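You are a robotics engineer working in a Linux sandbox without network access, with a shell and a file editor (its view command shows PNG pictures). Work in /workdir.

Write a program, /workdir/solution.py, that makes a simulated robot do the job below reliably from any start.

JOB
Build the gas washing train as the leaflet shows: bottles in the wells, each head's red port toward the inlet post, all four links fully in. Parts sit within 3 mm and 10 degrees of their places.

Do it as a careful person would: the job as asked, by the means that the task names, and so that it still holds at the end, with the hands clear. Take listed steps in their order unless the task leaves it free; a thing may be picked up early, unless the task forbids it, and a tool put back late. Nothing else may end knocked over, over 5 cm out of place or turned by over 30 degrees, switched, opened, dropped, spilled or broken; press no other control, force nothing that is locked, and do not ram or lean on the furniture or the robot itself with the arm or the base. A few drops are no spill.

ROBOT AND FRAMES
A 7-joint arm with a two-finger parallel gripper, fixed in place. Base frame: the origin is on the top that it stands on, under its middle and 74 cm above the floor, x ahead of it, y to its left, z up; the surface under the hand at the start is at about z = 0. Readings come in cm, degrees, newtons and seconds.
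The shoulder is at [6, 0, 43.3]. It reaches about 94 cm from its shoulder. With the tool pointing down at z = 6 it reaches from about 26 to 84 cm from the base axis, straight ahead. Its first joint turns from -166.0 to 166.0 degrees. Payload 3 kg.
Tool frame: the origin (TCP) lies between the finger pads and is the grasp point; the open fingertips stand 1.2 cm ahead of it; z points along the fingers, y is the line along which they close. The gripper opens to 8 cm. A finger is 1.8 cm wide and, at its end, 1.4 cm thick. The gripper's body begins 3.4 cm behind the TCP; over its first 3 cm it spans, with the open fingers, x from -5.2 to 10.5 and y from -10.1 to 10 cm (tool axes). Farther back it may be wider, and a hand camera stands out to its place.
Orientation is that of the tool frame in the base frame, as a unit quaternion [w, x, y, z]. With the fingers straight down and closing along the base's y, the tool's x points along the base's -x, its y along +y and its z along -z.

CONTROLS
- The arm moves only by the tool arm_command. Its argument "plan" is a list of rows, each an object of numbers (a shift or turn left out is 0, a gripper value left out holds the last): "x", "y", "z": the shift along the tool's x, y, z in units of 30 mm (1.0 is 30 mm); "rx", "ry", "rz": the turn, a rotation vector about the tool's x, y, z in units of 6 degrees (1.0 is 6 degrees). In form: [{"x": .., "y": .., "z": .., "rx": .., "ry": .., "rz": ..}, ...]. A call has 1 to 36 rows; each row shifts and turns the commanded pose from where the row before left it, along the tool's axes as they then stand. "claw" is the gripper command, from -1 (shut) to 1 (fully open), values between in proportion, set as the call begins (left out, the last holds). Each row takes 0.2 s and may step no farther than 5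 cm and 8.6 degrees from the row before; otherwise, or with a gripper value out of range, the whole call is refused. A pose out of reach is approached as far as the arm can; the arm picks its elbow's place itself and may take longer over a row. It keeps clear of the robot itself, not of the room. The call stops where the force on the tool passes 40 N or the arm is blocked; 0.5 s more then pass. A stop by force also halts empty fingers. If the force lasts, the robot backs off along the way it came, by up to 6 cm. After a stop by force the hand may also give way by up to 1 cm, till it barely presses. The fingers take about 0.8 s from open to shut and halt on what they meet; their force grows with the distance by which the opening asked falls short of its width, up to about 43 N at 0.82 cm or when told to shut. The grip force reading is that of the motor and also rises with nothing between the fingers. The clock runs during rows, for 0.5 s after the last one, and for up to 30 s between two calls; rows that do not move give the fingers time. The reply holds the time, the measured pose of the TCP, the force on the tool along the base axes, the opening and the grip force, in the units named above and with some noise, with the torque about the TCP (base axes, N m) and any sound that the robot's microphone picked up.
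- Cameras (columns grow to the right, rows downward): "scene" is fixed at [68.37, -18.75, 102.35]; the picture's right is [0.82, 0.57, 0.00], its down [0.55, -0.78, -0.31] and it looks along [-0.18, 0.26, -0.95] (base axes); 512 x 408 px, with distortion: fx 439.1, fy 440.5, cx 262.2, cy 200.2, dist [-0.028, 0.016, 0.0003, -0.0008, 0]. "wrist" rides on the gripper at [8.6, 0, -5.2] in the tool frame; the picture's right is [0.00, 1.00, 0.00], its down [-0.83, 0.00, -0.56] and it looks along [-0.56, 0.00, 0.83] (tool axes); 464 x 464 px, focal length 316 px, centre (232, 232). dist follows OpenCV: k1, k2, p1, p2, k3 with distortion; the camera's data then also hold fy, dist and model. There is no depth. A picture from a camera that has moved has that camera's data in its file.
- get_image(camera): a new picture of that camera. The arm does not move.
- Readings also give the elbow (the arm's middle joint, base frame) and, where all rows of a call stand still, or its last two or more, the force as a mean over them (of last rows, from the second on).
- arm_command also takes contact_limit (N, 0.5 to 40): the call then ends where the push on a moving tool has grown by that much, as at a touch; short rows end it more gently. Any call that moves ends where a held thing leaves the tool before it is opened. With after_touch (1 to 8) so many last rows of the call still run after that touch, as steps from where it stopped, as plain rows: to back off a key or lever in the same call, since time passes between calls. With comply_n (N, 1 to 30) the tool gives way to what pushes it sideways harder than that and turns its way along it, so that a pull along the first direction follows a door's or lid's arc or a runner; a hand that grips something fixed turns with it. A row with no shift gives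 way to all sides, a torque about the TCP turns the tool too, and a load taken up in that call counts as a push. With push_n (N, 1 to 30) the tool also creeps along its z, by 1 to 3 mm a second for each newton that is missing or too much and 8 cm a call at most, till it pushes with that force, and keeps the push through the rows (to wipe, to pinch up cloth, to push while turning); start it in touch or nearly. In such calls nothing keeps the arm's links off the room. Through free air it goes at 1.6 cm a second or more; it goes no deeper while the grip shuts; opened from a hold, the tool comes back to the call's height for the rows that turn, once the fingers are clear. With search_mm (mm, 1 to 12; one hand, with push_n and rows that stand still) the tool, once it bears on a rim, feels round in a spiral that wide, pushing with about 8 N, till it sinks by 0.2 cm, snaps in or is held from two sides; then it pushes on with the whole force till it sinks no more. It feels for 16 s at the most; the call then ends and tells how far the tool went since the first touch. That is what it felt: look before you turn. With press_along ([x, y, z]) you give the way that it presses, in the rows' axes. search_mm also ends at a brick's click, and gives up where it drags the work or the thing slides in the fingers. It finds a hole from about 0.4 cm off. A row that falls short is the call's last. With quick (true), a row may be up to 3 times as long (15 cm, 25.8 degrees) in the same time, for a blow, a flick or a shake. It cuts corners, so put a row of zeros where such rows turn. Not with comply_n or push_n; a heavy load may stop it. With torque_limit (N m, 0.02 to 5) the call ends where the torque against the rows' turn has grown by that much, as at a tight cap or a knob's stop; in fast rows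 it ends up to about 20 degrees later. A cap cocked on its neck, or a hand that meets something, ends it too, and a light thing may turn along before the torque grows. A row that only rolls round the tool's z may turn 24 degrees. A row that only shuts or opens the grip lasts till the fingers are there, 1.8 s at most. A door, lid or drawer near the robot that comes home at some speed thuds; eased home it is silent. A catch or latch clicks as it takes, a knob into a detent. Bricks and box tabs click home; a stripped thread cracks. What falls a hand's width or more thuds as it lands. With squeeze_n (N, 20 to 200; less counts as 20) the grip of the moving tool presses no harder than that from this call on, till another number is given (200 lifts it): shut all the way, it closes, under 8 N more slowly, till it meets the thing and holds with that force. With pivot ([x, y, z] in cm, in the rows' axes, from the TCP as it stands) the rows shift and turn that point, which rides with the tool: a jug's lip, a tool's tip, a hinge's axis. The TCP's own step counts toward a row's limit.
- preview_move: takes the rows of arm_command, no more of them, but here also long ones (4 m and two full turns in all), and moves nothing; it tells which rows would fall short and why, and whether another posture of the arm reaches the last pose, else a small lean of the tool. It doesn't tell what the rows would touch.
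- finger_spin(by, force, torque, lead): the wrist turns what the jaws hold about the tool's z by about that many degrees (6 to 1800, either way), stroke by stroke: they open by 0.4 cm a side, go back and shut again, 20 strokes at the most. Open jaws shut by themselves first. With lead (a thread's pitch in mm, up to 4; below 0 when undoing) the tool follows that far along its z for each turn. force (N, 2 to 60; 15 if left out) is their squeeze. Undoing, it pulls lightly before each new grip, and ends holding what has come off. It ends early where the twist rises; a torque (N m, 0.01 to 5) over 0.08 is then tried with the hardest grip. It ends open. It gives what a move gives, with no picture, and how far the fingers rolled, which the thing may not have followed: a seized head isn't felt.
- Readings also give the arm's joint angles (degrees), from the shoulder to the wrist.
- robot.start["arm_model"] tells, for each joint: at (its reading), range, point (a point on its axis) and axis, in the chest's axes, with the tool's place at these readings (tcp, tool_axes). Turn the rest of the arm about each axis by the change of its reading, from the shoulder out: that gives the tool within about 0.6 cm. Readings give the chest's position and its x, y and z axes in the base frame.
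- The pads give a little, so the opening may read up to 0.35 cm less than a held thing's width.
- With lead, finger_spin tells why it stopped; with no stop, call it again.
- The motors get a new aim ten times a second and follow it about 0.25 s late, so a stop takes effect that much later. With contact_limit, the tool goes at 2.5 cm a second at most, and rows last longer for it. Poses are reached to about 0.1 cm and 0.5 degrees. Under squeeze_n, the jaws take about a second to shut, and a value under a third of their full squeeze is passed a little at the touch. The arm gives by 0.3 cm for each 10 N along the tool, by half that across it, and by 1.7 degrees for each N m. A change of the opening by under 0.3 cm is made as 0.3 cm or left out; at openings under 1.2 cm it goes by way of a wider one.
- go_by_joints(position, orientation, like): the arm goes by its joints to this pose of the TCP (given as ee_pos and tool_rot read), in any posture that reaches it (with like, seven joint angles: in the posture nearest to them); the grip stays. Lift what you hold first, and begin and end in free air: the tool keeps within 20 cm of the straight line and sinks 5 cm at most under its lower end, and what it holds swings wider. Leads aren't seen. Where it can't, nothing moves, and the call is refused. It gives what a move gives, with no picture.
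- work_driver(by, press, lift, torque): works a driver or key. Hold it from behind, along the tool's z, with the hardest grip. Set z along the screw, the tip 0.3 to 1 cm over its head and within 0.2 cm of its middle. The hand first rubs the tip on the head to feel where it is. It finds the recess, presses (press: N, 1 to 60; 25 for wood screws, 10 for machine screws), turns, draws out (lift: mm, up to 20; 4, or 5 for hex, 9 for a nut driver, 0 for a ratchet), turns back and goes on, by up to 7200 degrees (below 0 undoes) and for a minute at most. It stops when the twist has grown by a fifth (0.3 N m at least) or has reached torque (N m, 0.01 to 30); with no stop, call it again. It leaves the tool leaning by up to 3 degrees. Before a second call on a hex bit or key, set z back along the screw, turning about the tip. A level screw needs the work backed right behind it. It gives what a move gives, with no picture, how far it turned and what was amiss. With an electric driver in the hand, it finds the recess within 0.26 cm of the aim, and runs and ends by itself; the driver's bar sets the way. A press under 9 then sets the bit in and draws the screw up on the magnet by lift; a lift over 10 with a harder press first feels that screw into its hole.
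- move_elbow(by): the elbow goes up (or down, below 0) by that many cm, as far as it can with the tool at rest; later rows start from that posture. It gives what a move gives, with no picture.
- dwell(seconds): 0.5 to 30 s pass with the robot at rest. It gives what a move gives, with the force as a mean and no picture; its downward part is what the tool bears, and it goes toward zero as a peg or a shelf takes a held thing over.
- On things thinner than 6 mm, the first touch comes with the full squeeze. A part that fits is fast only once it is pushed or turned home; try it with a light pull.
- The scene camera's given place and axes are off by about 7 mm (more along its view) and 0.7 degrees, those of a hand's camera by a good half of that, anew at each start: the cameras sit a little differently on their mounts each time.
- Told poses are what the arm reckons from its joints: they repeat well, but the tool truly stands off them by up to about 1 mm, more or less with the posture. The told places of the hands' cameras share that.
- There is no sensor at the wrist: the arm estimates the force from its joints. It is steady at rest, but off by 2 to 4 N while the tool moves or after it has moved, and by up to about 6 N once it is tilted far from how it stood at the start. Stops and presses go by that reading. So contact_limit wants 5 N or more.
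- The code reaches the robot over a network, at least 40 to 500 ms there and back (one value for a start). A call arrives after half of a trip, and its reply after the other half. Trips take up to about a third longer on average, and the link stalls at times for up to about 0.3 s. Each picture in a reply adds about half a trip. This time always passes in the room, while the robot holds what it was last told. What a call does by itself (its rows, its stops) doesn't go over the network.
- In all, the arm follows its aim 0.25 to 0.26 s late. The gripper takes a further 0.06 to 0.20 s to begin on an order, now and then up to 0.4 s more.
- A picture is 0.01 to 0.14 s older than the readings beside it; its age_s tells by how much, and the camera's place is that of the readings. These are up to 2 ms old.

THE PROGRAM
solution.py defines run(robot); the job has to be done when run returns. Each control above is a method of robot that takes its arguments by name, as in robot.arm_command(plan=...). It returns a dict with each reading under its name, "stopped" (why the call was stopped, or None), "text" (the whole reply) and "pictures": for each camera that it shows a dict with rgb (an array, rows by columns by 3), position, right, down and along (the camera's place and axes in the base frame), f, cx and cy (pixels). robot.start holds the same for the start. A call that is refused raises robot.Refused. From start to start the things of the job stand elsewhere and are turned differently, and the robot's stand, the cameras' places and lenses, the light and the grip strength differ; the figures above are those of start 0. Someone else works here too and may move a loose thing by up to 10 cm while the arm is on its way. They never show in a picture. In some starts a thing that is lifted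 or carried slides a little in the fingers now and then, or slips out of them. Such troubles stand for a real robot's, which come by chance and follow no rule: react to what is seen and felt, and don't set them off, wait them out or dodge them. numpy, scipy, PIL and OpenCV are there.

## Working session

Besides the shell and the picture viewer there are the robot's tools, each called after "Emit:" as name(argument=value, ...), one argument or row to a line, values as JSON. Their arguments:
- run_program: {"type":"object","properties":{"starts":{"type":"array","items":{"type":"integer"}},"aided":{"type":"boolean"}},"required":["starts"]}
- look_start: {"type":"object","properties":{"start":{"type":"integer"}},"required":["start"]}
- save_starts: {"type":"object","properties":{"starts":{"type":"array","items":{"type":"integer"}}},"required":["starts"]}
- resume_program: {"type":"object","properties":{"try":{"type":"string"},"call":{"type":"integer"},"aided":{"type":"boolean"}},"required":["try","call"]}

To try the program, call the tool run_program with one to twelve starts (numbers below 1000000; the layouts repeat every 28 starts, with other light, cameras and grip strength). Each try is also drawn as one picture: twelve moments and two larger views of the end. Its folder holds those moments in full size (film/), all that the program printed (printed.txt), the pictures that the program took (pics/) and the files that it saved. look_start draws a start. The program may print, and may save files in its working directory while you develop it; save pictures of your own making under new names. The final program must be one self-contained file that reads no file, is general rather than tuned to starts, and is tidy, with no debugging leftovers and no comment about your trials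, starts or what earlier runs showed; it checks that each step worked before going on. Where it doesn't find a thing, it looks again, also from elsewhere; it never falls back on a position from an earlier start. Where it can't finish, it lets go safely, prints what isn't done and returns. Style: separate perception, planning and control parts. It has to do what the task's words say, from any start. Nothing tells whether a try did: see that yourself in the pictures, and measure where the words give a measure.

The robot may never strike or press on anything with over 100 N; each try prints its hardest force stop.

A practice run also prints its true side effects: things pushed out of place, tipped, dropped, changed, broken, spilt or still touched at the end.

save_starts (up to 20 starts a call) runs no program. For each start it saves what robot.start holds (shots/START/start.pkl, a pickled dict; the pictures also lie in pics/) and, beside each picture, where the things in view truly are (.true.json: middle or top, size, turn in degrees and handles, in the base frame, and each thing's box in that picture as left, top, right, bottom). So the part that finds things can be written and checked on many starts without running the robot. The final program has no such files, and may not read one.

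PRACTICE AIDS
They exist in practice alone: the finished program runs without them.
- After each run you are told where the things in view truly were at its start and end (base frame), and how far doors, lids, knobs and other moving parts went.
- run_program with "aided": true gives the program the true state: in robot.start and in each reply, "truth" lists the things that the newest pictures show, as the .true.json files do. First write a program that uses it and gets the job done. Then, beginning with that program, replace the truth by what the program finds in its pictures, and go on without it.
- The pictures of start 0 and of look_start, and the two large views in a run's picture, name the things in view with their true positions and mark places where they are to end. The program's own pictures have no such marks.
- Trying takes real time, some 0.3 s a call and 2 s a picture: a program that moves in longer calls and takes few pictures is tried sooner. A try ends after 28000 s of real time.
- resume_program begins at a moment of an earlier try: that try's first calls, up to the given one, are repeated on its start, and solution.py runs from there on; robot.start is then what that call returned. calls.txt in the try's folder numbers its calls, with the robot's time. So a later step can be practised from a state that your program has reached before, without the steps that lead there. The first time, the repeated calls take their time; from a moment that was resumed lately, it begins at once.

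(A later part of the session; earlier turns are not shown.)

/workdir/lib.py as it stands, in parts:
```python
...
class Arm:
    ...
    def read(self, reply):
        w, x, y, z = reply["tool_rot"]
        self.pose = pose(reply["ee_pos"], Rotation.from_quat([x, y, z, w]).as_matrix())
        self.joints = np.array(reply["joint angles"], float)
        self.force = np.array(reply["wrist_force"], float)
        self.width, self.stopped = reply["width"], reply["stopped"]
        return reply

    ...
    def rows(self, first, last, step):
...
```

```bash
cd /workdir; cat > t55.py <<'E'
import glob,re,numpy as np,collections
C=collections.defaultdict(lambda:[0,0,0]); S=collections.defaultdict(lambda:[0,0,0]); sl=[]; nrun=[0,0]
for f in sorted(glob.glob('runs/02[01678]_*/dev.txt')):
    L=open(f).read().split('\n'); rows=[]
    for l in L:
        m=re.search(r'MOVE \d+ (\w+) \(([^)]*)\) (SEAT|PARK) \([^)]*\) *(PINCH)? *w([\d.]+)',l)
        if m:
            t=float(m.group(2).split()[3][1:]); rows.append([(m.group(1),'up' if t<20 else 'lying',m.group(4) or 'exact',m.group(5)),0,0])
        elif rows and 'not in the fingers' in l: rows[-1][2]=1
        elif rows and 'held v' in l and 'NONE' not in l:
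            d=np.array(re.search(r' d \[([^\]]*)\]',l).group(1).split(),float)
            if np.linalg.norm(d)>0.22: rows[-1][1]+=1; sl.append((rows[-1][0],d.tolist()))
    slippery=sum(r[1]+r[2] for r in rows)>=2; nrun[slippery]+=1
    for k,a,b in rows:
        for D in (C,)+((S,) if slippery else ()): D[k][0]+=1; D[k][1]+=a; D[k][2]+=b
print(nrun)
for k in sorted(C): print(k,'n/slides/outs',C[k],'in slippery runs',S[k])
print([s for s in sl if s[0][1]=='lying']); print(np.round(np.percentile([np.linalg.norm(s[1]) for s in sl],[5,25,50,75,95,100]),2))
E
python3 t55.py
```

```text
[47, 13]
('bottle', 'lying', 'PINCH', '3.2') n/slides/outs [46, 0, 2] in slippery runs [13, 0, 1]
('bottle', 'lying', 'exact', '3.2') n/slides/outs [35, 1, 0] in slippery runs [10, 1, 0]
('bottle', 'up', 'exact', '3.2') n/slides/outs [228, 1, 12] in slippery runs [55, 1, 10]
('head', 'up', 'exact', '3.4') n/slides/outs [243, 8, 3] in slippery runs [54, 5, 2]
('link', 'lying', 'PINCH', '0.6') n/slides/outs [11, 0, 1] in slippery runs [2, 0, 0]
('link', 'lying', 'PINCH', '1.8') n/slides/outs [33, 0, 3] in slippery runs [14, 0, 3]
('link', 'lying', 'PINCH', '4.4') n/slides/outs [16, 0, 2] in slippery runs [2, 0, 1]
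('link', 'lying', 'exact', '4.4') n/slides/outs [64, 0, 8] in slippery runs [17, 0, 7]
('link', 'up', 'PINCH', '0.6') n/slides/outs [3, 0, 0] in slippery runs [0, 0, 0]
('link', 'up', 'PINCH', '1.3') n/slides/outs [8, 0, 1] in slippery runs [1, 0, 1]
('link', 'up', 'PINCH', '4.4') n/slides/outs [13, 0, 0] in slippery runs [3, 0, 0]
('link', 'up', 'exact', '1.3') n/slides/outs [288, 2, 5] in slippery runs [68, 2, 4]
[(('bottle', 'lying', 'exact', '3.2'), [-0.41, 0.07, 0.22])]
[0.3  0.34 0.46 0.52 1.32 2.07]
```

```bash
cd /workdir; wc -l src/*.py; cat src/c5_plan.py
```

```text
   146 src/a1_model.py
   172 src/a2_solids.py
   184 src/b1_view.py
   157 src/b2_fit.py
   413 src/b3_parts.py
   134 src/c1_kin.py
    60 src/c2_world.py
   107 src/c3_path.py
   294 src/c4_grasp.py
   228 src/c5_plan.py
   104 src/d1_arm.py
   209 src/d2_look.py
   246 src/d3_work.py
  2454 total


@dataclass
class Move:
    part: Part
    pick: Visit
    place: Visit
    seats: bool

    @property
    def cost(self):
        return self.pick.cost + self.place.cost


class Planner:
    """Decides which part goes where next, and how it is held."""

    def __init__(self, router, scene):
        self.router, self.kinematics, self.scene = router, router.kinematics, scene
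        self.random, self.later_efforts = np.random.default_rng(0), {}

    def way_out(self, kind, visit, postures, solids):
        """For the postures that can leave a visit upward: the posture at the top, and the strain on the way."""
        grasp, tool = visit.grasp, visit.tool
        if headroom(apart_from(solids, kind, visit.frame), kind, visit.frame, tool, visit.slant)[0] < 0.2:
            return []
        balls = loaded_hand(kind, grasp)
        low = withdrawn(tool, STRAIGHT[kind], visit.slant)
        column = np.array([lifted(low, rise) for rise in np.arange(2, 22 - STRAIGHT[kind])])
        for drift in (0, 8) if np.linalg.norm(tool[:2, 3]) < 50 else (0, -7):
            tops = moved(column, drift * outward(tool))
            clear = tool_clearance(over_loose_parts(solids), tops, balls) > 1.3
            stations = [low, (low + tops[clear.argmax()]) / 2, tops[clear.argmax()]]
            if not clear.any() or (drift and tool_clearance(solids, stations, balls).min() < 0.6):
                continue
            path = [np.array(postures)]
            good = self.router.arm_clearance(solids, path[0]) > 0.5
            for station in stations:
                joints, reached = self.kinematics.follow(np.tile(station, (len(good), 1, 1)), path[-1])
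                good &= reached & (np.abs(joints - path[-1]).max(1) < 25)
                good &= self.router.arm_clearance(solids, joints) > 0.5
                path.append(joints)
            if good.any():
                return list(zip(path[-1][good], self.kinematics.strain(np.array(path)).max(0)[good] + abs(drift) / 20))
        return []

    def reachable(self, kind, visits, solids, joints, most=96):
        """Those of the rated visits that the arm can make, with their postures; the best first among each dozen."""
        spare = self.kinematics.spare_reach(np.array([visit.tool for visit in visits]).reshape(-1, 4, 4))
        visits = list(itertools.compress(visits, spare > 0.1))[:most]
        for first in range(0, len(visits), 12):
            batch = visits[first:first + 12]
            found = [replace(visit, joints=top, cost=visit.cost + strain + np.abs(top - joints).max() / 300)
                     for visit, postures in zip(batch, self.kinematics.postures([visit.tool for visit in batch]))
                     if postures for top, strain in self.way_out(kind, visit, postures, solids)]
            yield from sorted(found, key=lambda visit: visit.cost)

    def picks(self, part, solids, proper):
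        """The rated ways to take a part: the proper ones, or else any pinches."""
        if proper:
            return rated(proper_picks(part), solids)
        return pinches(self.kinematics, part, solids + [under_rack(self.scene.kit)], self.random)

    def pick_cost(self, part, solids, proper):
        visits = self.reachable(part.kind, self.picks(part, solids, proper), solids, self.kinematics.zero, 36)
        return next((visit.cost for visit in visits), BLOCKED)

    def place(self, part, pick, goals, joints):
        """The best visit that takes a part, held as after the visit `pick`, to one of the goals (frame, cost), or None."""
        solids, grasp = self.scene.solids(without=[part]), pick.grasp
        if not grasp.exact:
            tilted = lifted(tilted_rest(part.kind, pick), self.scene.kit[2, 3] + BOARD_TOP)
            hanging = [(shift(*centre_of(part.kind, frame)[:2]) @ turn("z", heading(frame[:3, 2])) @ tilted, cost + 2.5)
                       for frame, cost in goals if not part.upright]
            goals = hanging + [(rolled, cost) for frame, cost in goals
                               for rolled in rolled_level(part.kind, frame, grasp.hold)]
        visits = self.reachable(part.kind, rated([Visit(grasp, *goal) for goal in goals], solids), solids, joints)
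        balls = loaded_hand(part.kind, grasp)
        return next((v for v in itertools.islice(visits, 4) if self.router.has_route(solids, joints, v.joints, balls)), None)

    def transfer(self, part, goals, joints, proper=True, seats=False):
        """The cheapest move of a part to one of the goals, or None."""
        solids, best, tried = self.scene.solids(without=[part]), None, []
        for pick in self.reachable(part.kind, self.picks(part, solids, proper), solids, joints, 180) if goals else ():
            if len(tried) > 20 or best and (len(tried) > 7 or pick.cost + 1 > best.cost - min(c for _, c in goals)):
                break
            if pick.grasp in tried or not self.router.has_route(solids, joints, pick.joints, hand_balls(pick.grasp.opening)):
                continue
            tried.append(pick.grasp)
            place = self.place(part, pick, goals, pick.joints)
            if place is not None and (best is None or pick.cost + place.cost < best.cost):
                best = Move(part, pick, place, seats)
        return best

    def seating(self, part, joints):
        """The move of a part into the train, or None."""
        if part.kind == "link" and not part.upright:
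            return None
        loose, body = self.scene.loose_solids(without=[part]), load_balls(part.kind, np.eye(4))
        seats = [self.scene.seat(part.kind, index) for index in self.scene.open_seats(part.kind)]
        seats = [s for s in seats if tool_clearance(loose, [lifted(s, rise) for rise in (0, 2, 4)], body).min() > 0.2]
        seats = seats if part.kind == "bottle" else seats[-1:]
        return self.transfer(part, [(goal, 0.0) for s in seats for goal in alike(part.kind, s)], joints, seats=True)

    def spare_places(self, part, upright):
        """The poses on the board or in the rack where a part may wait, with their costs."""
        scene, kind = self.scene, part.kind
        if kind == "head" and upright:
            others = [head.mark for head in scene.of_kind("head") if head is not part]
            return [(site @ turn("z", yaw), 0.0) for site in scene.head_sites()[:4] for yaw in range(0, 360, 30)
                    if all(np.linalg.norm(site[:3, 3] - other) > 2 for other in others)]
        xs, ys = (-27.5, -24.5, -21.5, -18, -12, -6, 0, 6, 12, 17), (-14.5, -11, -7.5, -3, 2, 6, 9)
        spots = frames_around(scene.kit @ shift(z=BOARD_TOP), xs, ys, range(0, 360, 30))
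        frames = np.concatenate([spots @ rest for rest in rest_poses(kind, upright)])
        body = load_balls(kind, np.eye(4))
        outline = carry(inverse(scene.kit), body[0][0] @ frames[:, :3, :3].transpose(0, 2, 1) + frames[:, None, :3, 3])
        on_board = (np.abs(outline[..., :2] - BOARD_MIDDLE) < np.subtract(BOARD_HALF, 0.6)).all((1, 2))
        room = tool_clearance([s for s in scene.fixtures() if not s.floor], frames, body, 4.0)
        apart = tool_clearance(scene.loose_solids(without=[part]), frames, body, 8.0)
        costs = (4 - room) / 4 + (8 - apart) / 4 + np.linalg.norm(frames[:, :3, 3] - part.mark, axis=1) / 60
        costs += np.maximum(22 - (outline[..., 1].mean(1) - TABLE_EDGE_Y), 0) / 4  # from there it could fall off
        free = on_board & (room > 1.2) & (apart > 3)
        return list(zip(frames[free], costs[free]))

    def later_solids(self, part):
        """What will be in the way when it is a part's turn."""
        if part.kind != "link":
            return self.scene.solids(without=[part])
        others = self.scene.of_kind("bottle") + self.scene.of_kind("head") + [part]
        return self.scene.solids(without=others) + self.scene.finished_train()

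    def waiting_places(self, part, upright):
        """The spare places from which a part can be taken properly when it is its turn, with that cost added."""
        places = self.spare_places(part, upright)
        if part.kind == "head" or not places:
            return places
        grasps, solids = [g for g, cost in proper_grasps(part.kind, upright) if cost < 0.5], self.later_solids(part)
        holds = [turn("z", yaw) @ grasp.hold for grasp in grasps for yaw in (0, 180)]
        tools = (np.array([frame for frame, _ in places])[:, None] @ holds).reshape(-1, 4, 4)
        costs = crowding(solids, tools, *np.outer([grasps[0].width, grasps[0].opening, 0], np.ones(len(tools))))
        best = costs.reshape(len(places), -1).argsort(1)[:, :2] + len(holds) * np.arange(len(places))[:, None]
        best, onward = best[costs[best] < BLOCKED], np.full(len(places), BLOCKED)
        np.minimum.at(onward, best // len(holds), costs[best] + self.lifting_strain(tools[best], solids))
        return [(frame, cost + more) for (frame, cost), more in zip(places, onward)
                if more < 4 and np.linalg.norm(centre_of(part.kind, frame) - centre_of(part.kind, part.pose)) > 2]

    def lifting_strain(self, tools, solids):
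        """For each tool pose, roughly the strain of the arm on a straight way up from there."""
        found = [(index, q) for index, postures in enumerate(self.kinematics.postures(tools, thorough=False))
                 for q in postures]
        result, strain = np.full(len(tools), BLOCKED), np.zeros(len(found))
        if found:
            owners, joints = map(np.array, zip(*found))
            for rise in (0, 6, 12, 18):
                joints, reached = self.kinematics.follow(lifted(tools[owners], rise), joints, 12)
                good = reached & (self.router.arm_clearance(solids, joints) > 1.5)
                strain = np.maximum(strain, np.where(good, self.kinematics.strain(joints), BLOCKED))
            np.minimum.at(result, owners, strain)
        return result

    def refuge(self, part, pick, joints):
        """The visit to a place where a part that is held can be put for now, or None."""
        for upright in (True, False) if pick.grasp.exact else (part.upright,):
            visit = self.place(part, pick, self.spare_places(part, upright), joints)
            if visit is not None:
                return visit
        return None

    def escape(self, tool, joints, balls, held):
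        """Tool poses that lead up from a pose until the hand is above all loose parts."""
        others, path = [solid for solid in self.scene.solids(without=[held]) if not solid.floor], []
        low = over_loose_parts([solid for solid in others if solid.frame[2, 3] < TRAIN_TOP + 5])
        while tool_clearance(low, tool, balls)[0] < 1.3 and tool[2, 3] < 30 and len(path) < 12:
            steps = np.array([withdrawn(tool, height, slant) for height, slant in ((2, 0), (2, 0.5), (1, 1.3), (2, -0.8))])
            postures, reached = self.kinematics.follow(steps, np.tile(joints, (len(steps), 1)))
            if not reached.any():
                break
            choice = np.where(reached, tool_clearance(others, steps, balls, 0.3), -np.inf).argmax()
            tool, joints = steps[choice], postures[choice]
            path.append(tool)
        return path

    def effort(self, part, solids):
        """What it costs to get a part out from among the solids."""
        cost = self.pick_cost(part, solids, True)
        return cost if cost < 3.5 else min(cost, 2.5 + self.pick_cost(part, solids, False))

    def would_be_shut_in(self, link):
        """Whether a link is better moved now, before the train is in the way."""
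        if min(solid.distance(link.mark) for solid in self.scene.finished_train()) > 13:
            return False
        if (link, link.moves) not in self.later_efforts:
            self.later_efforts[link, link.moves] = self.effort(link, self.later_solids(link))
        later = self.later_efforts[link, link.moves]
        return later > 3.5 and later > 1.0 + self.effort(link, self.scene.solids(without=[link]))

    def preparations(self, part, joints):
        """Moves that make a part easier to seat: stood up at a spare place, or put there as it is."""
        if proper_picks(part):
            yield self.transfer(part, self.waiting_places(part, True), joints)
        yield self.transfer(part, self.waiting_places(part, part.upright), joints, proper=False)

    def options(self, joints):
        """The moves to try, the most useful first; None for each that isn't possible."""
        scene = self.scene
        stage = next(kind for kind in STAGES if scene.open_seats(kind))
        loose = sorted((part for part in scene.parts if not part.seated and part.moves < 6),
                       key=lambda p: (p.moves > 2, p.upright == (p.kind == "bottle"),
                                      abs(carry(inverse(scene.kit), p.mark)[1])))
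        due = [part for part in loose if part.kind == stage]
        for link in loose:
            if link.kind == "link" != stage and self.would_be_shut_in(link):
                yield from self.preparations(link, joints)
        for part in due:
            yield self.seating(part, joints)
            if stage == "bottle" and not part.upright:
                yield from self.preparations(part, joints)
        moves = [next(filter(None, self.preparations(part, joints)), None) for part in due
                 if not (part.kind == "head" and part.upright)]
        yield from sorted(filter(None, moves), key=lambda move: move.cost + move.part.moves / 2)
        spots = [part.mark for part in due] + [scene.seat(stage, index)[:3, 3] for index in scene.open_seats(stage)]
        for part in loose:
            if part.kind not in (stage, "head") and np.linalg.norm((spots - part.mark)[:, :2], axis=1).min() < 9:
                yield from self.preparations(part, joints)

    def next_move(self, joints):
        return next((move for move in self.options(joints) if move is not None), None)
```

```bash
cd /workdir; cat src/d3_work.py
```

```text
ENTRY = {"bottle": BLOCK_TOP - WELL_FLOOR, "head": 1.3, "link": PORT_DEPTH}  # how deep a part goes into its seat
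MOST_MOVES, MOST_IDLE_LOOKS = 50, 4


class Builder:
    """Carries the moves out and checks each step."""

    def __init__(self, robot):
        self.arm, self.scene = Arm(robot), Scene()
        self.lookout = Lookout(self.arm, self.scene)
        self.planner = Planner(self.arm.router, self.scene)
        self.held, self.grasp, self.origin = None, None, None
        self.moves, self.idle_looks = 0, 0

    def glide(self, *tools):
        """Moves through free air, along straight lines."""
        if not self.arm.line(*[(tool, 2.0) for tool in tools]):
            self.check_hold()
            raise Trouble(f"a move was stopped: {self.arm.stopped}")

    def creep(self, *tools):
        """Moves slowly along straight lines, feeling for anything in the way."""
        if not self.arm.line(*[(tool, 0.5) for tool in tools], contact_limit=8):
            self.check_hold()
            raise Trouble("something was touched on the way")

    def withdraw(self, kind, slant, top):
        """Takes the hand from a part's place up to the pose `top`."""
        if slant:
            self.creep(withdrawn(self.arm.aim, BEND, slant))
        self.glide(lifted(self.arm.aim, STRAIGHT[kind] - BEND * bool(slant)), top)

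    def check_hold(self):
        """Raises Trouble if the part has left the fingers."""
        if self.held is not None and abs(self.arm.width - self.grasp.width + 0.05) > min(0.45, 0.7 * self.grasp.width):
            part, self.held = self.held, None
            part.pose = self.arm.pose @ inverse(self.grasp.hold)
            self.lookout.forget(part)
            raise Trouble(f"the {part.kind} is not in the fingers")

    def hand(self, opening):
        """The balls that cover the hand and what it holds."""
        return hand_balls(opening) + (load_balls(self.held.kind, inverse(self.grasp.hold)) if self.held else [])

    def hover(self, visit):
        """Brings the hand over a place. Returns the tool's pose there."""
        try:
            if not self.arm.travel(self.scene.solids(without=[self.held]), visit.joints, self.hand(visit.grasp.opening)):
                raise Trouble("no clear way was found")
        finally:
            self.check_hold()
        return self.arm.aim

    def pick(self, part, visit):
        """Takes a part and lifts it."""
        arm, grasp, hold = self.arm, visit.grasp, inverse(part.pose) @ visit.tool

        def above(height):
            return withdrawn(part.pose @ hold, height, visit.slant)

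        arm.claw(grasp.opening)
        top = self.hover(visit)
        view = self.lookout.look()
        self.lookout.confirm(part, view)
        self.lookout.check_surroundings(view, part.mark)
        self.creep(above(STRAIGHT[part.kind]), above(3.5))
        self.lookout.confirm(part, self.lookout.look())
        self.glide(above(3.0))
        for _ in range(2):
            if arm.line((above(BEND), 0.5), (above(0), 0.5), contact_limit=7) or pose_gap(arm.pose, above(0))[0] < 0.35:
                break
        else:
            self.lookout.forget(part)
            arm.router.shunned.append(visit.joints)
            raise Trouble(f"the hand met something on its way to the {part.kind}")
        if arm.stopped:
            self.glide(lifted(arm.pose, 0.1))
        arm.claw(0)
        off = inverse(above(0)) @ arm.pose
        off[1, 3] = 0  # the fingers bring the part to their middle
        width = grasp.width if grasp.exact else max(arm.width + 0.05, 0.3)
        self.held, self.grasp = part, replace(grasp, hold=grasp.hold @ off, width=width)
        self.origin = replace(visit, frame=above(0) @ inverse(grasp.hold))
        self.check_hold()
        self.withdraw(part.kind, visit.slant, top)
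        self.check_hold()

    def look_at_load(self):
        """Measures how the part sits in the fingers. Returns the view."""
        view, part = self.lookout.look(), self.held
        frame = fit_held(part.kind, view, view.tool @ inverse(self.grasp.hold)) if self.grasp.exact else None
        if frame is not None:
            self.grasp = replace(self.grasp, hold=inverse(frame) @ view.tool)
        part.pose = view.tool @ inverse(self.grasp.hold)
        return view

    def over(self, frame, height):
        """The tool's pose that puts the held part that high over a frame."""
        return lifted(frame @ self.grasp.hold, height)

    def height_over(self, frame):
        return self.arm.pose[2, 3] - self.over(frame, 0)[2, 3]

    def push_home(self, goal):
        """Lowers the held part into its seat. Tells whether it is all the way in."""
        arm = self.arm
        for feel in (True, False):
            arm.line((lifted(arm.aim, self.over(goal, -0.7)[2, 3] - arm.aim[2, 3]), 0.5), contact_limit=8)
            self.check_hold()
            if self.height_over(goal) < 0.3:
                return True
            if feel:
                arm.feel_for_hole()
        return False

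    def seat(self, move):
        """Puts the held part into the train."""
        kind = move.part.kind
        top = self.hover(move.place)
        for _ in range(3):
            goal = self.lookout.find_seat(move, self.look_at_load())
            if kind == "head":  # its dip tube is off the middle and goes in first
                entry = goal @ shift(x=0.6)
                self.creep(self.over(entry, STRAIGHT[kind]))
                if not self.arm.line((self.over(entry, 5.0), 0.5), contact_limit=7):
                    self.glide(self.over(entry, STRAIGHT[kind]), top)
                    continue
            else:
                self.creep(self.over(goal, STRAIGHT[kind]))
            self.creep(self.over(goal, ENTRY[kind] + 1.2))
            self.look_at_load()
            self.creep(self.over(goal, ENTRY[kind] + 0.7))
            if self.push_home(goal):
                return self.release(goal, top)
            self.glide(lifted(self.arm.aim, STRAIGHT[kind] - ENTRY[kind]), top)
        raise Trouble(f"the {kind} did not go in")

    def park(self, visit, swung=False):
        """Sets the held part down at a spare place. One that has swung in the fingers touches down early."""
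        kind, frame, slack = self.held.kind, visit.frame, 0.4 if self.grasp.exact else 1.6
        top = self.hover(visit)
        for height in (STRAIGHT[kind], STRAIGHT[kind] - 1.5):
            self.look_at_load()
            if not self.arm.line((self.over(frame, height), 0.5), contact_limit=8):
                break
        else:
            self.arm.line((self.over(frame, slack), 0.5), (self.over(frame, -0.15), 0.1), contact_limit=6)
        self.check_hold()
        if self.height_over(frame) > (BOTTLE_HEIGHT if swung else slack):
            self.scene.suspects.append(frame[:3, 3])
            raise Trouble("something is in the way at the spare place")
        self.release(frame, top)

    def release(self, frame, top):
        """Lets go of the part, backs off and checks that it stays where it was put."""
        part, self.held = self.held, None
        part.pose, part.level = frame, True
        if part.kind == "bottle" and not part.upright:
            part.pose = frame_along(frame[:3, 3], frame[:3, 2])
        self.arm.claw(self.grasp.opening)
        self.withdraw(part.kind, 0, top)
        if self.grasp.exact:
            self.lookout.confirm(part, self.lookout.look())
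            part.seated = self.scene.seat_of(part) is not None
        else:
            self.lookout.forget(part)
            self.lookout.find_anew(part)

    def rise(self):
        """Takes the hand up, out from among the parts."""
        for tool in self.planner.escape(self.arm.pose, self.arm.joints, self.hand(self.arm.width), self.held):
            if not self.arm.line((tool, 1.0), contact_limit=12):
                break

    def make_safe(self):
        """Empties the hand, at a spare place or else where the part came from, and takes it up."""
        for attempt in range(5):
            try:
                self.check_hold()
                if self.held is None:
                    break
                self.rise()
                origin = replace(self.origin, grasp=self.grasp)
                visit = self.planner.refuge(self.held, origin, self.arm.joints) if attempt < 3 else None
                self.park(visit or origin, swung=attempt > 0 or not self.grasp.exact)
            except Trouble as trouble:
                print(f"{trouble}; trying again")
        if self.held is not None:
            self.arm.line((lifted(self.arm.aim, -25), 0.5), contact_limit=6)
            self.lookout.forget(self.held)
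            self.held = None
        if self.arm.shut:
            self.arm.claw(self.grasp.opening)
        self.rise()

    def step(self):
        """Makes the next move. Tells whether the job is done."""
        if not any(self.scene.open_seats(kind) for kind in STAGES):
            self.lookout.audit()
            if any(self.scene.open_seats(kind) for kind in STAGES):
                raise Trouble("the train is not as it should be")
            return True
        move = self.planner.next_move(self.arm.joints)
        if move is None:
            self.arm.router.shunned.clear()
            for part in self.scene.parts[:]:
                if not part.seated:
                    self.lookout.forget(part)
            raise Trouble("no way was found to go on")
        move.part.moves += 1
        self.moves, self.idle_looks = self.moves + 1, 0
        self.pick(move.part, move.pick)
        if move.seats:
            self.seat(move)
        else:
            self.park(move.place)
        return False

    def build(self):
        """Works until the job is done, or until looking again no longer helps. Tells whether it is done."""
        while self.moves < MOST_MOVES and self.idle_looks < MOST_IDLE_LOOKS:
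            self.idle_looks += 1
            try:
                if self.scene.kit is None:
                    self.lookout.take_stock(self.lookout.find_bench(), OUTSKIRTS)
                else:
                    self.lookout.survey()
                while self.moves < MOST_MOVES:
                    if self.step():
                        return True
            except Trouble as trouble:
                print(f"{trouble}; looking again")
                self.make_safe()
        return False


def run(robot):
    builder = Builder(robot)
    if builder.build():
        print("The gas washing train is built.")
    elif builder.scene.kit is None:
        print("Nothing is done: the kit was not found.")
    else:
        print("Not done:", ", ".join(f"{kind} {index + 1}" for kind in STAGES for index in builder.scene.open_seats(kind)))
```

```bash
cd /workdir; cat src/c4_grasp.py
```

```text
STRAIGHT = {"bottle": 4.5, "head": 8.0, "link": 3.5}  # how far a part is lifted or lowered in a straight line
MIDDLE = {"bottle": BOTTLE_HEIGHT / 2, "head": -HEAD_LENGTH / 3, "link": 2.3}  # along a part's z axis
FLOOR = box(np.eye(4), (-50, 50), (-50, 50), (-50, 0), floor=True)
BLOCKED = 50.0  # costs from here on stand for what can't be done


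@dataclass(eq=False)
class Grasp:
    """A way to hold a part: the tool's pose in the part's frame, and the gap between the pads, shut and open."""
    hold: np.ndarray
    width: float
    opening: float
    exact: bool = True  # the part stays as it is while the fingers shut


@dataclass
class Visit:
    """The hand's way to a part at `frame`: from the posture `joints` down in straight lines."""
    grasp: Grasp
    frame: np.ndarray
    cost: float
    slant: float = 0.0  # of the way's last stretch
    joints: np.ndarray = None

    @property
    def tool(self):
        return self.frame @ self.grasp.hold


def pad_reach(lean):
    """How far the pads reach beyond the TCP, along a direction that far off the tool's z axis."""
    return 1.2 * abs(np.cos(np.radians(lean))) + 0.9 * abs(np.sin(np.radians(lean)))


def bottle_holds(upright):
    if upright:
        return 2 * BOTTLE_RADIUS, [(shift(z=z) @ turn("y", lean), cost + abs(lean) / 15)
                                   for z, cost in ((7.2, 0), (7.9, 0.4)) for lean in (0, -15, 15, -30, 30)]
    return 2 * BOTTLE_RADIUS, [(shift(z=z) @ turn("y", lean) @ shift(z=0.3) @ turn("z", flip), cost)
                               for z, cost in ((6.6, 0.4), (7.4, 0.6)) for lean in (38, 42, 46, 50, 58, 64)
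                               for flip in (0, 180)]


def head_holds(upright):
    return 2 * HEAD_RADIUS, [(shift(z=pad_reach(lean) + 0.3 - HEAD_HEIGHT) @ turn("z", yaw) @ turn("y", lean),
                              abs(lean) / 12) for yaw in range(0, 360, 20) for lean in (0, -12, 12, -24, 24)]


def link_holds(upright):
    """By the flat faces of its grip; a lying one across both legs, leaning, so that it can be stood up."""
    if upright:
        return 2 * GRIP_HALF[1], [(shift(z=GRIP_Z) @ turn("y", lean) @ shift(z=rise), abs(lean) / 15 + rise)
                                  for lean in (0, -15, 15, -30, 30) for rise in (0, 1.1)]
    return 2 * (LEG_X + LEG_RADIUS), [
        (shift(0, depth - pad_reach(90 - lean), 3.0) @ turn("x", lean) @ turn("z", flip), cost + (lean > 45))
        for lean in (38, 40, 50, 54, 58, 61) for depth, cost in ((0.5, 0), (0.35, 0.8)) for flip in (-90, 90)]


PROPER_HOLDS = {"bottle": bottle_holds, "head": head_holds, "link": link_holds}


def alike(kind, frame):
    """The poses in which a part looks the same as in this one."""
    step = {"bottle": 15, "link": 180, "head": 360}[kind]
    return [frame @ turn("z", yaw) for yaw in range(0, 360, step)]


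def rest_poses(kind, upright):
    """How a part can stand or lie on something level, round the origin."""
    if upright:
        return [np.eye(4)]
    if kind == "link":
        return [shift(z=GRIP_HALF[1]) @ turn("x", side) @ shift(z=-MIDDLE[kind]) for side in (90, -90)]
    return [shift(z=BOTTLE_RADIUS if kind == "bottle" else HEAD_RADIUS) @ turn("y", -90) @ shift(z=-MIDDLE[kind])]


def centre_of(kind, frame):
    return carry(frame, MIDDLE[kind] * UP)


def rolled_level(kind, frame, hold):
    """A round part's poses in which the fingers close along the frame's y axis; a link can't roll."""
    return [frame] if kind == "link" else [frame @ turn("z", side - heading(hold[:3, 1])) for side in (90, -90)]


def tilted_rest(kind, pick):
    """The pose round the origin in which a part, tilted as it is taken, or else a finger, meets the floor."""
    frame = turn("z", -heading(pick.frame[:3, 2])) @ pose(axes=pick.frame[:3, :3]) @ shift(z=-MIDDLE[kind])
    balls = loaded_hand(kind, pick.grasp) + hand_balls(pick.grasp.width)
    return lifted(frame, 0.05 - tool_clearance([FLOOR], frame @ pick.grasp.hold, balls, 10, -10)[0])


def loaded_hand(kind, grasp):
    return hand_balls(grasp.opening) + load_balls(kind, inverse(grasp.hold))


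@functools.lru_cache(maxsize=None)
def proper_grasps(kind, upright):
    """The grasps, with their costs, that let a part be seated, or stood up if it lies."""
    width, holds = PROPER_HOLDS[kind](upright)
    visits = [Visit(Grasp(hold @ FINGERS_DOWN, width, width + 1.1), np.eye(4), cost) for hold, cost in holds]
    standing = [visit.grasp for visit in (visits if upright else rated(visits, [FLOOR]))]
    return [(visit.grasp, visit.cost) for visit in visits if visit.grasp in standing]


def proper_picks(part):
    if not (part.upright or part.kind == "bottle" or part.kind == "link" and part.level):
        return []
    grasps = proper_grasps(part.kind, part.upright)
    return [Visit(grasp, frame, cost) for frame in alike(part.kind, part.pose) for grasp, cost in grasps]


def crowding(solids, tools, widths, openings, slants, hopeless=-0.01):
    """What it costs to bring the open hand down to each tool pose and to shut it there."""
    floors, others = [s for s in solids if s.floor], [s for s in solids if not s.floor]
    lack = np.maximum(tools[:, 2, 2] + 0.35, 0) + np.maximum(np.abs(tools[:, 2, 1]) - 0.55, 0)
    for gaps in (openings, widths):
        lack += 0.04 - hand_clearance(floors, tools, gaps, np.where(lack > -hopeless, hopeless, 0.04), hopeless)
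    room = np.where(lack > -hopeless, hopeless, 1.2)
    for rise in (0, 0.7, 1.4, BEND, 3, 4.5, 6.5, 9):
        live = room > hopeless
        if live.any():
            poses = withdrawn(tools[live], rise, slants[live])
            room[live] = hand_clearance(others, poses, openings[live], room[live], hopeless)
    lean = 1.5 * (1 + tools[:, 2, 2]) + 4 * np.abs(tools[:, 2, 1])
    return 2 * (1.2 - np.maximum(room, 0)) ** 2 + lean + penalty(lack + np.maximum(0.12 - room, 0))


def apart_from(solids, kind, frame):
    """Those of the solids that are near a part without touching it."""
    body = load_balls(kind, np.eye(4))
    return [solid for solid in solids if not solid.floor and 0.4 < tool_clearance([solid], frame, body, 9.0)[0] < 9]


def headroom(solids, kind, frames, tools, slants):
    """The room that a part has on its way up, if it is held at each frame and tool pose."""
    body, in_hand = load_balls(kind, np.eye(4)), np.linalg.inv(tools) @ frames
    return np.min([tool_clearance(solids, withdrawn(tools, rise, slants) @ in_hand, body, 1.0, -3)
                   for rise in (BEND, 3.5, 5, 7, 9)], axis=0)


def penalty(lack):
    return np.where(lack > 1e-6, BLOCKED * (1 + lack), 0.0)


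def rated(visits, solids):
    """Those of the visits that have room, with the crowding added to their costs; the cheapest first."""
    if not visits:
        return []
    columns = zip(*((v.tool, v.grasp.width, v.grasp.opening, v.slant) for v in visits))
    costs = crowding(solids, *map(np.array, columns)) + [visit.cost for visit in visits]
    return [replace(visits[i], cost=costs[i]) for i in np.argsort(costs, kind="stable") if costs[i] < BLOCKED]


@dataclass
class Handle:
    """A stretch of a part that the pads can pinch: across `axis`, or from any side if it is round."""
    middle: tuple
    half: tuple
    axis: int
    round: bool
    width: float
    askew: float  # by how many degrees the fingers may be off; the part then turns as they shut
    cost: float = 0.0


HANDLES = {
    "bottle": [Handle((0, 0, BOTTLE_HEIGHT / 2), (0, 0, 4.0), 2, True, 2 * BOTTLE_RADIUS, 25)],
    "head": [Handle((0, 0, -HEAD_HEIGHT / 2), (0, 0, 0.7), 2, True, 2 * HEAD_RADIUS, 12),
             Handle((-PORT_OFFSET, 0, -6.5), (0, 0, 2.2), 2, True, 2 * TUBE_RADIUS, 35, 1.0)],
    "link": [Handle((0, 0, 1.9), (0, 0, 0.9), 0, False, 2 * (LEG_X + LEG_RADIUS), 12),
             Handle((0, 0, GRIP_Z), (0.5, 0, 0.5), 1, False, 2 * GRIP_HALF[1], 35),
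             Handle((0, 0, GRIP_Z), (0.5, 0.3, 0), 2, False, 2 * GRIP_HALF[2], 25),
             Handle((-LEG_X, 0, 1.4), (0, 0, 1.0), 2, True, 2 * LEG_RADIUS, 55, 1.0),
             Handle((LEG_X, 0, 1.4), (0, 0, 1.0), 2, True, 2 * LEG_RADIUS, 55, 1.0)]}


class PinchSearch:
    """Seeks any way to pinch a part by a handle, for one that has to be put elsewhere first.

    A pinch is a row of numbers from -1 to 1: the hand's three angles, the spot on the handle, the spot
    on the pads, how far the fingers drag the part as they shut, their opening and the slant of the way.
    """

    def __init__(self, kinematics, part, handle, solids):
        self.kinematics, self.part, self.handle, self.solids = kinematics, part, handle, solids
        self.overhead = [s for s in apart_from(solids, part.kind, part.pose) if s.frame[2, 3] > BLOCK_TOP]
        self.rows, self.costs = np.empty((0, 11)), np.empty(0)

    def shape(self, rows):
        """For each row the tool's pose, the part's pose when pinched, the opening, the slant, a cost and a lack."""
        part, handle = self.part, self.handle
        angles = rows[:, :3] * [200, 25, 65] + [0, 0, 180]
        tools = np.tile(np.eye(4), (len(rows), 1, 1))
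        tools[:, :3, :3] = Rotation.from_euler("ZXY", angles, degrees=True).as_matrix()
        spots = carry(part.pose, handle.middle + rows[:, 3:6] * handle.half)
        drags, closing, axis = 2.5 * rows[:, 8] ** 3, tools[:, :3, 1], part.pose[:3, handle.axis]
        on_pad = np.c_[0.7 * rows[:, 6], drags, 0.5 + 0.55 * rows[:, 7]]
        tools[:, :3, 3] = spots - np.einsum("nij,nj->ni", tools[:, :3, :3], on_pad)
        along = np.outer(closing @ axis, axis)
        across = unit(closing - along if handle.round else along)
        askew = np.arccos(np.clip((across * closing).sum(1), -1, 1))
        swing = Rotation.from_rotvec(unit(np.cross(across, closing)) * askew[:, None]).as_matrix()
        frames = np.tile(part.pose, (len(rows), 1, 1))
        frames[:, :3, :3] = swing @ part.pose[:3, :3]
        frames[:, :3, 3] = spots - drags[:, None] * closing + np.einsum("nij,nj->ni", swing, part.pose[:3, 3] - spots)
        openings = np.minimum(handle.width + 2 * np.abs(drags) + 2.5 + 1.5 * rows[:, 9], 7.9)
        slants = 1.5 * np.maximum(rows[:, 10], 0)
        overlap = np.minimum(0.9 - np.abs(on_pad[:, 0]), 1.2 - on_pad[:, 2])
        excess = np.degrees(askew) / handle.askew
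        shallow = 2 * np.maximum(0.8 - overlap, 0) + 6 * np.maximum(0.45 - overlap, 0)
        costs = 0.7 + handle.cost + 1.5 * excess ** 2 + np.abs(drags) + slants + shallow
        return tools, frames, openings, slants, costs, 2 * np.maximum(excess - 1, 0)

    def rate(self, rows):
        tools, frames, openings, slants, costs, lack = self.shape(rows)
        spare = np.minimum(*(self.kinematics.spare_reach(withdrawn(tools, rise, slants)) for rise in (0, BEND)))
        lack += np.maximum(0.27 - spare, 0) + np.maximum(0.85 - self.kinematics.wrist_room(self.solids, tools), 0)
        live = lack < 2
        tools, openings, slants, widths = tools[live], openings[live], slants[live], np.full(live.sum(), self.handle.width)
        own, body = np.full(len(tools), 0.6), part_solids(self.part.kind, self.part.pose)
        for rise in (0, 0.5, 1, 1.5, BEND, 3, 4.5, 6):
            own = hand_clearance(body, withdrawn(tools, rise, slants), openings, own, -1)
        holds = np.linalg.inv(frames[live]) @ tools
        shut = hand_clearance(part_solids(self.part.kind, np.eye(4)), holds, widths + 0.4, 0.05, -1)
        above = headroom(self.overhead, self.part.kind, frames[live], tools, slants)
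        lack[live] += np.maximum(0.25 - own, 0) + 0.05 - shut + np.maximum(0.35 - above, 0)
        tight = np.full(len(rows), 10 * BLOCKED)
        tight[live] = crowding(self.solids, tools, widths, openings, slants, -3) + 4 * (0.6 - own) + 2 * (1 - above)
        lack += np.maximum(tight / BLOCKED - 1, 0)
        costs[live] += self.laying_costs(holds, widths, openings)
        return costs + 0.7 * np.clip(2 - spare, 0, 2) + np.minimum(tight, 5) + penalty(lack)

    def laying_costs(self, holds, widths, openings):
        """How awkward it is to put the part to rest with each hold."""
        kind, costs = self.part.kind, []
        for rest in rest_poses(kind, self.part.upright):
            for poses in zip(*(rolled_level(kind, rest, hold) for hold in holds)):
                cost = crowding([FLOOR], np.array(poses) @ holds, widths, openings, np.zeros(len(holds)), -2)
                costs.append(np.where(cost < BLOCKED, np.minimum(cost / 2, 1.5), 1 + cost / BLOCKED))
        return np.min(costs, axis=0) if costs else 0.0

    def add(self, rows):
        rows = np.clip(rows, -1, 1)
        self.rows, self.costs = np.r_[self.rows, rows], np.r_[self.costs, self.rate(rows)]

    def breed(self, random):
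        """Seeks widely, then varies the best pinches less and less."""
        self.add(random.uniform(-1, 1, (1500, 11)))
        for spread in (0.4, 0.28, 0.2, 0.14, 0.1, 0.06):
            kin = self.varied(12, 0.15)
            rows = self.rows[kin + kin[:4] + kin[:2]].repeat(16, axis=0)
            steps = random.normal(0, spread, rows.shape) * np.r_[0.2, 1, 0.5, np.ones(8)]
            self.add(rows + steps * (random.random(rows.shape) < 0.6))

    def polish(self, random):
        """Varies the best pinches by their own differences, which run along a narrow gap."""
        for _ in range(25):
            best = self.rows[np.argsort(self.costs)[:60]]
            first, second, third = best[random.integers(0, [[15], [60], [60]], (3, 120))]
            self.add(first + random.uniform(0.3, 1.4, (120, 1)) * (second - third) + random.normal(0, 0.01, first.shape))

    def varied(self, count, apart):
        """The indices of the cheapest rows whose hand angles differ."""
        chosen, angles, costs = [], self.rows[:, :3] * [2, 0.25, 0.65], self.costs.copy()
        for _ in range(count):
            chosen.append(costs.argmin())
            costs[np.linalg.norm(angles - angles[chosen[-1]], axis=1) < apart] = np.inf
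        return chosen

    def picks(self):
        chosen = self.varied(16, 0.08)
        return [Visit(Grasp(inverse(frame) @ tool, self.handle.width, opening, exact=False), frame, cost, slant)
                for tool, frame, opening, slant, _, _, cost in zip(*self.shape(self.rows[chosen]), self.costs[chosen])
                if cost < BLOCKED]


def pinches(kinematics, part, solids, random):
    """Rated pinches for a part. The search goes on for longer where it is tight."""
    searches, best = [PinchSearch(kinematics, part, handle, solids) for handle in HANDLES[part.kind]], np.inf
    for attempt in range(5):
        for search in searches:
            if search.costs.min(initial=np.inf) <= best + 1.3 * BLOCKED:
                search.breed(random)
        leader = min(searches, key=lambda search: search.costs.min())
        if not 4.5 < leader.costs.min() < 3 * BLOCKED:
            break
        leader.polish(random)
        best = leader.costs.min()
        if attempt and best < BLOCKED:
            break
    return sorted((visit for search in searches for visit in search.picks()), key=lambda visit: visit.cost)
```

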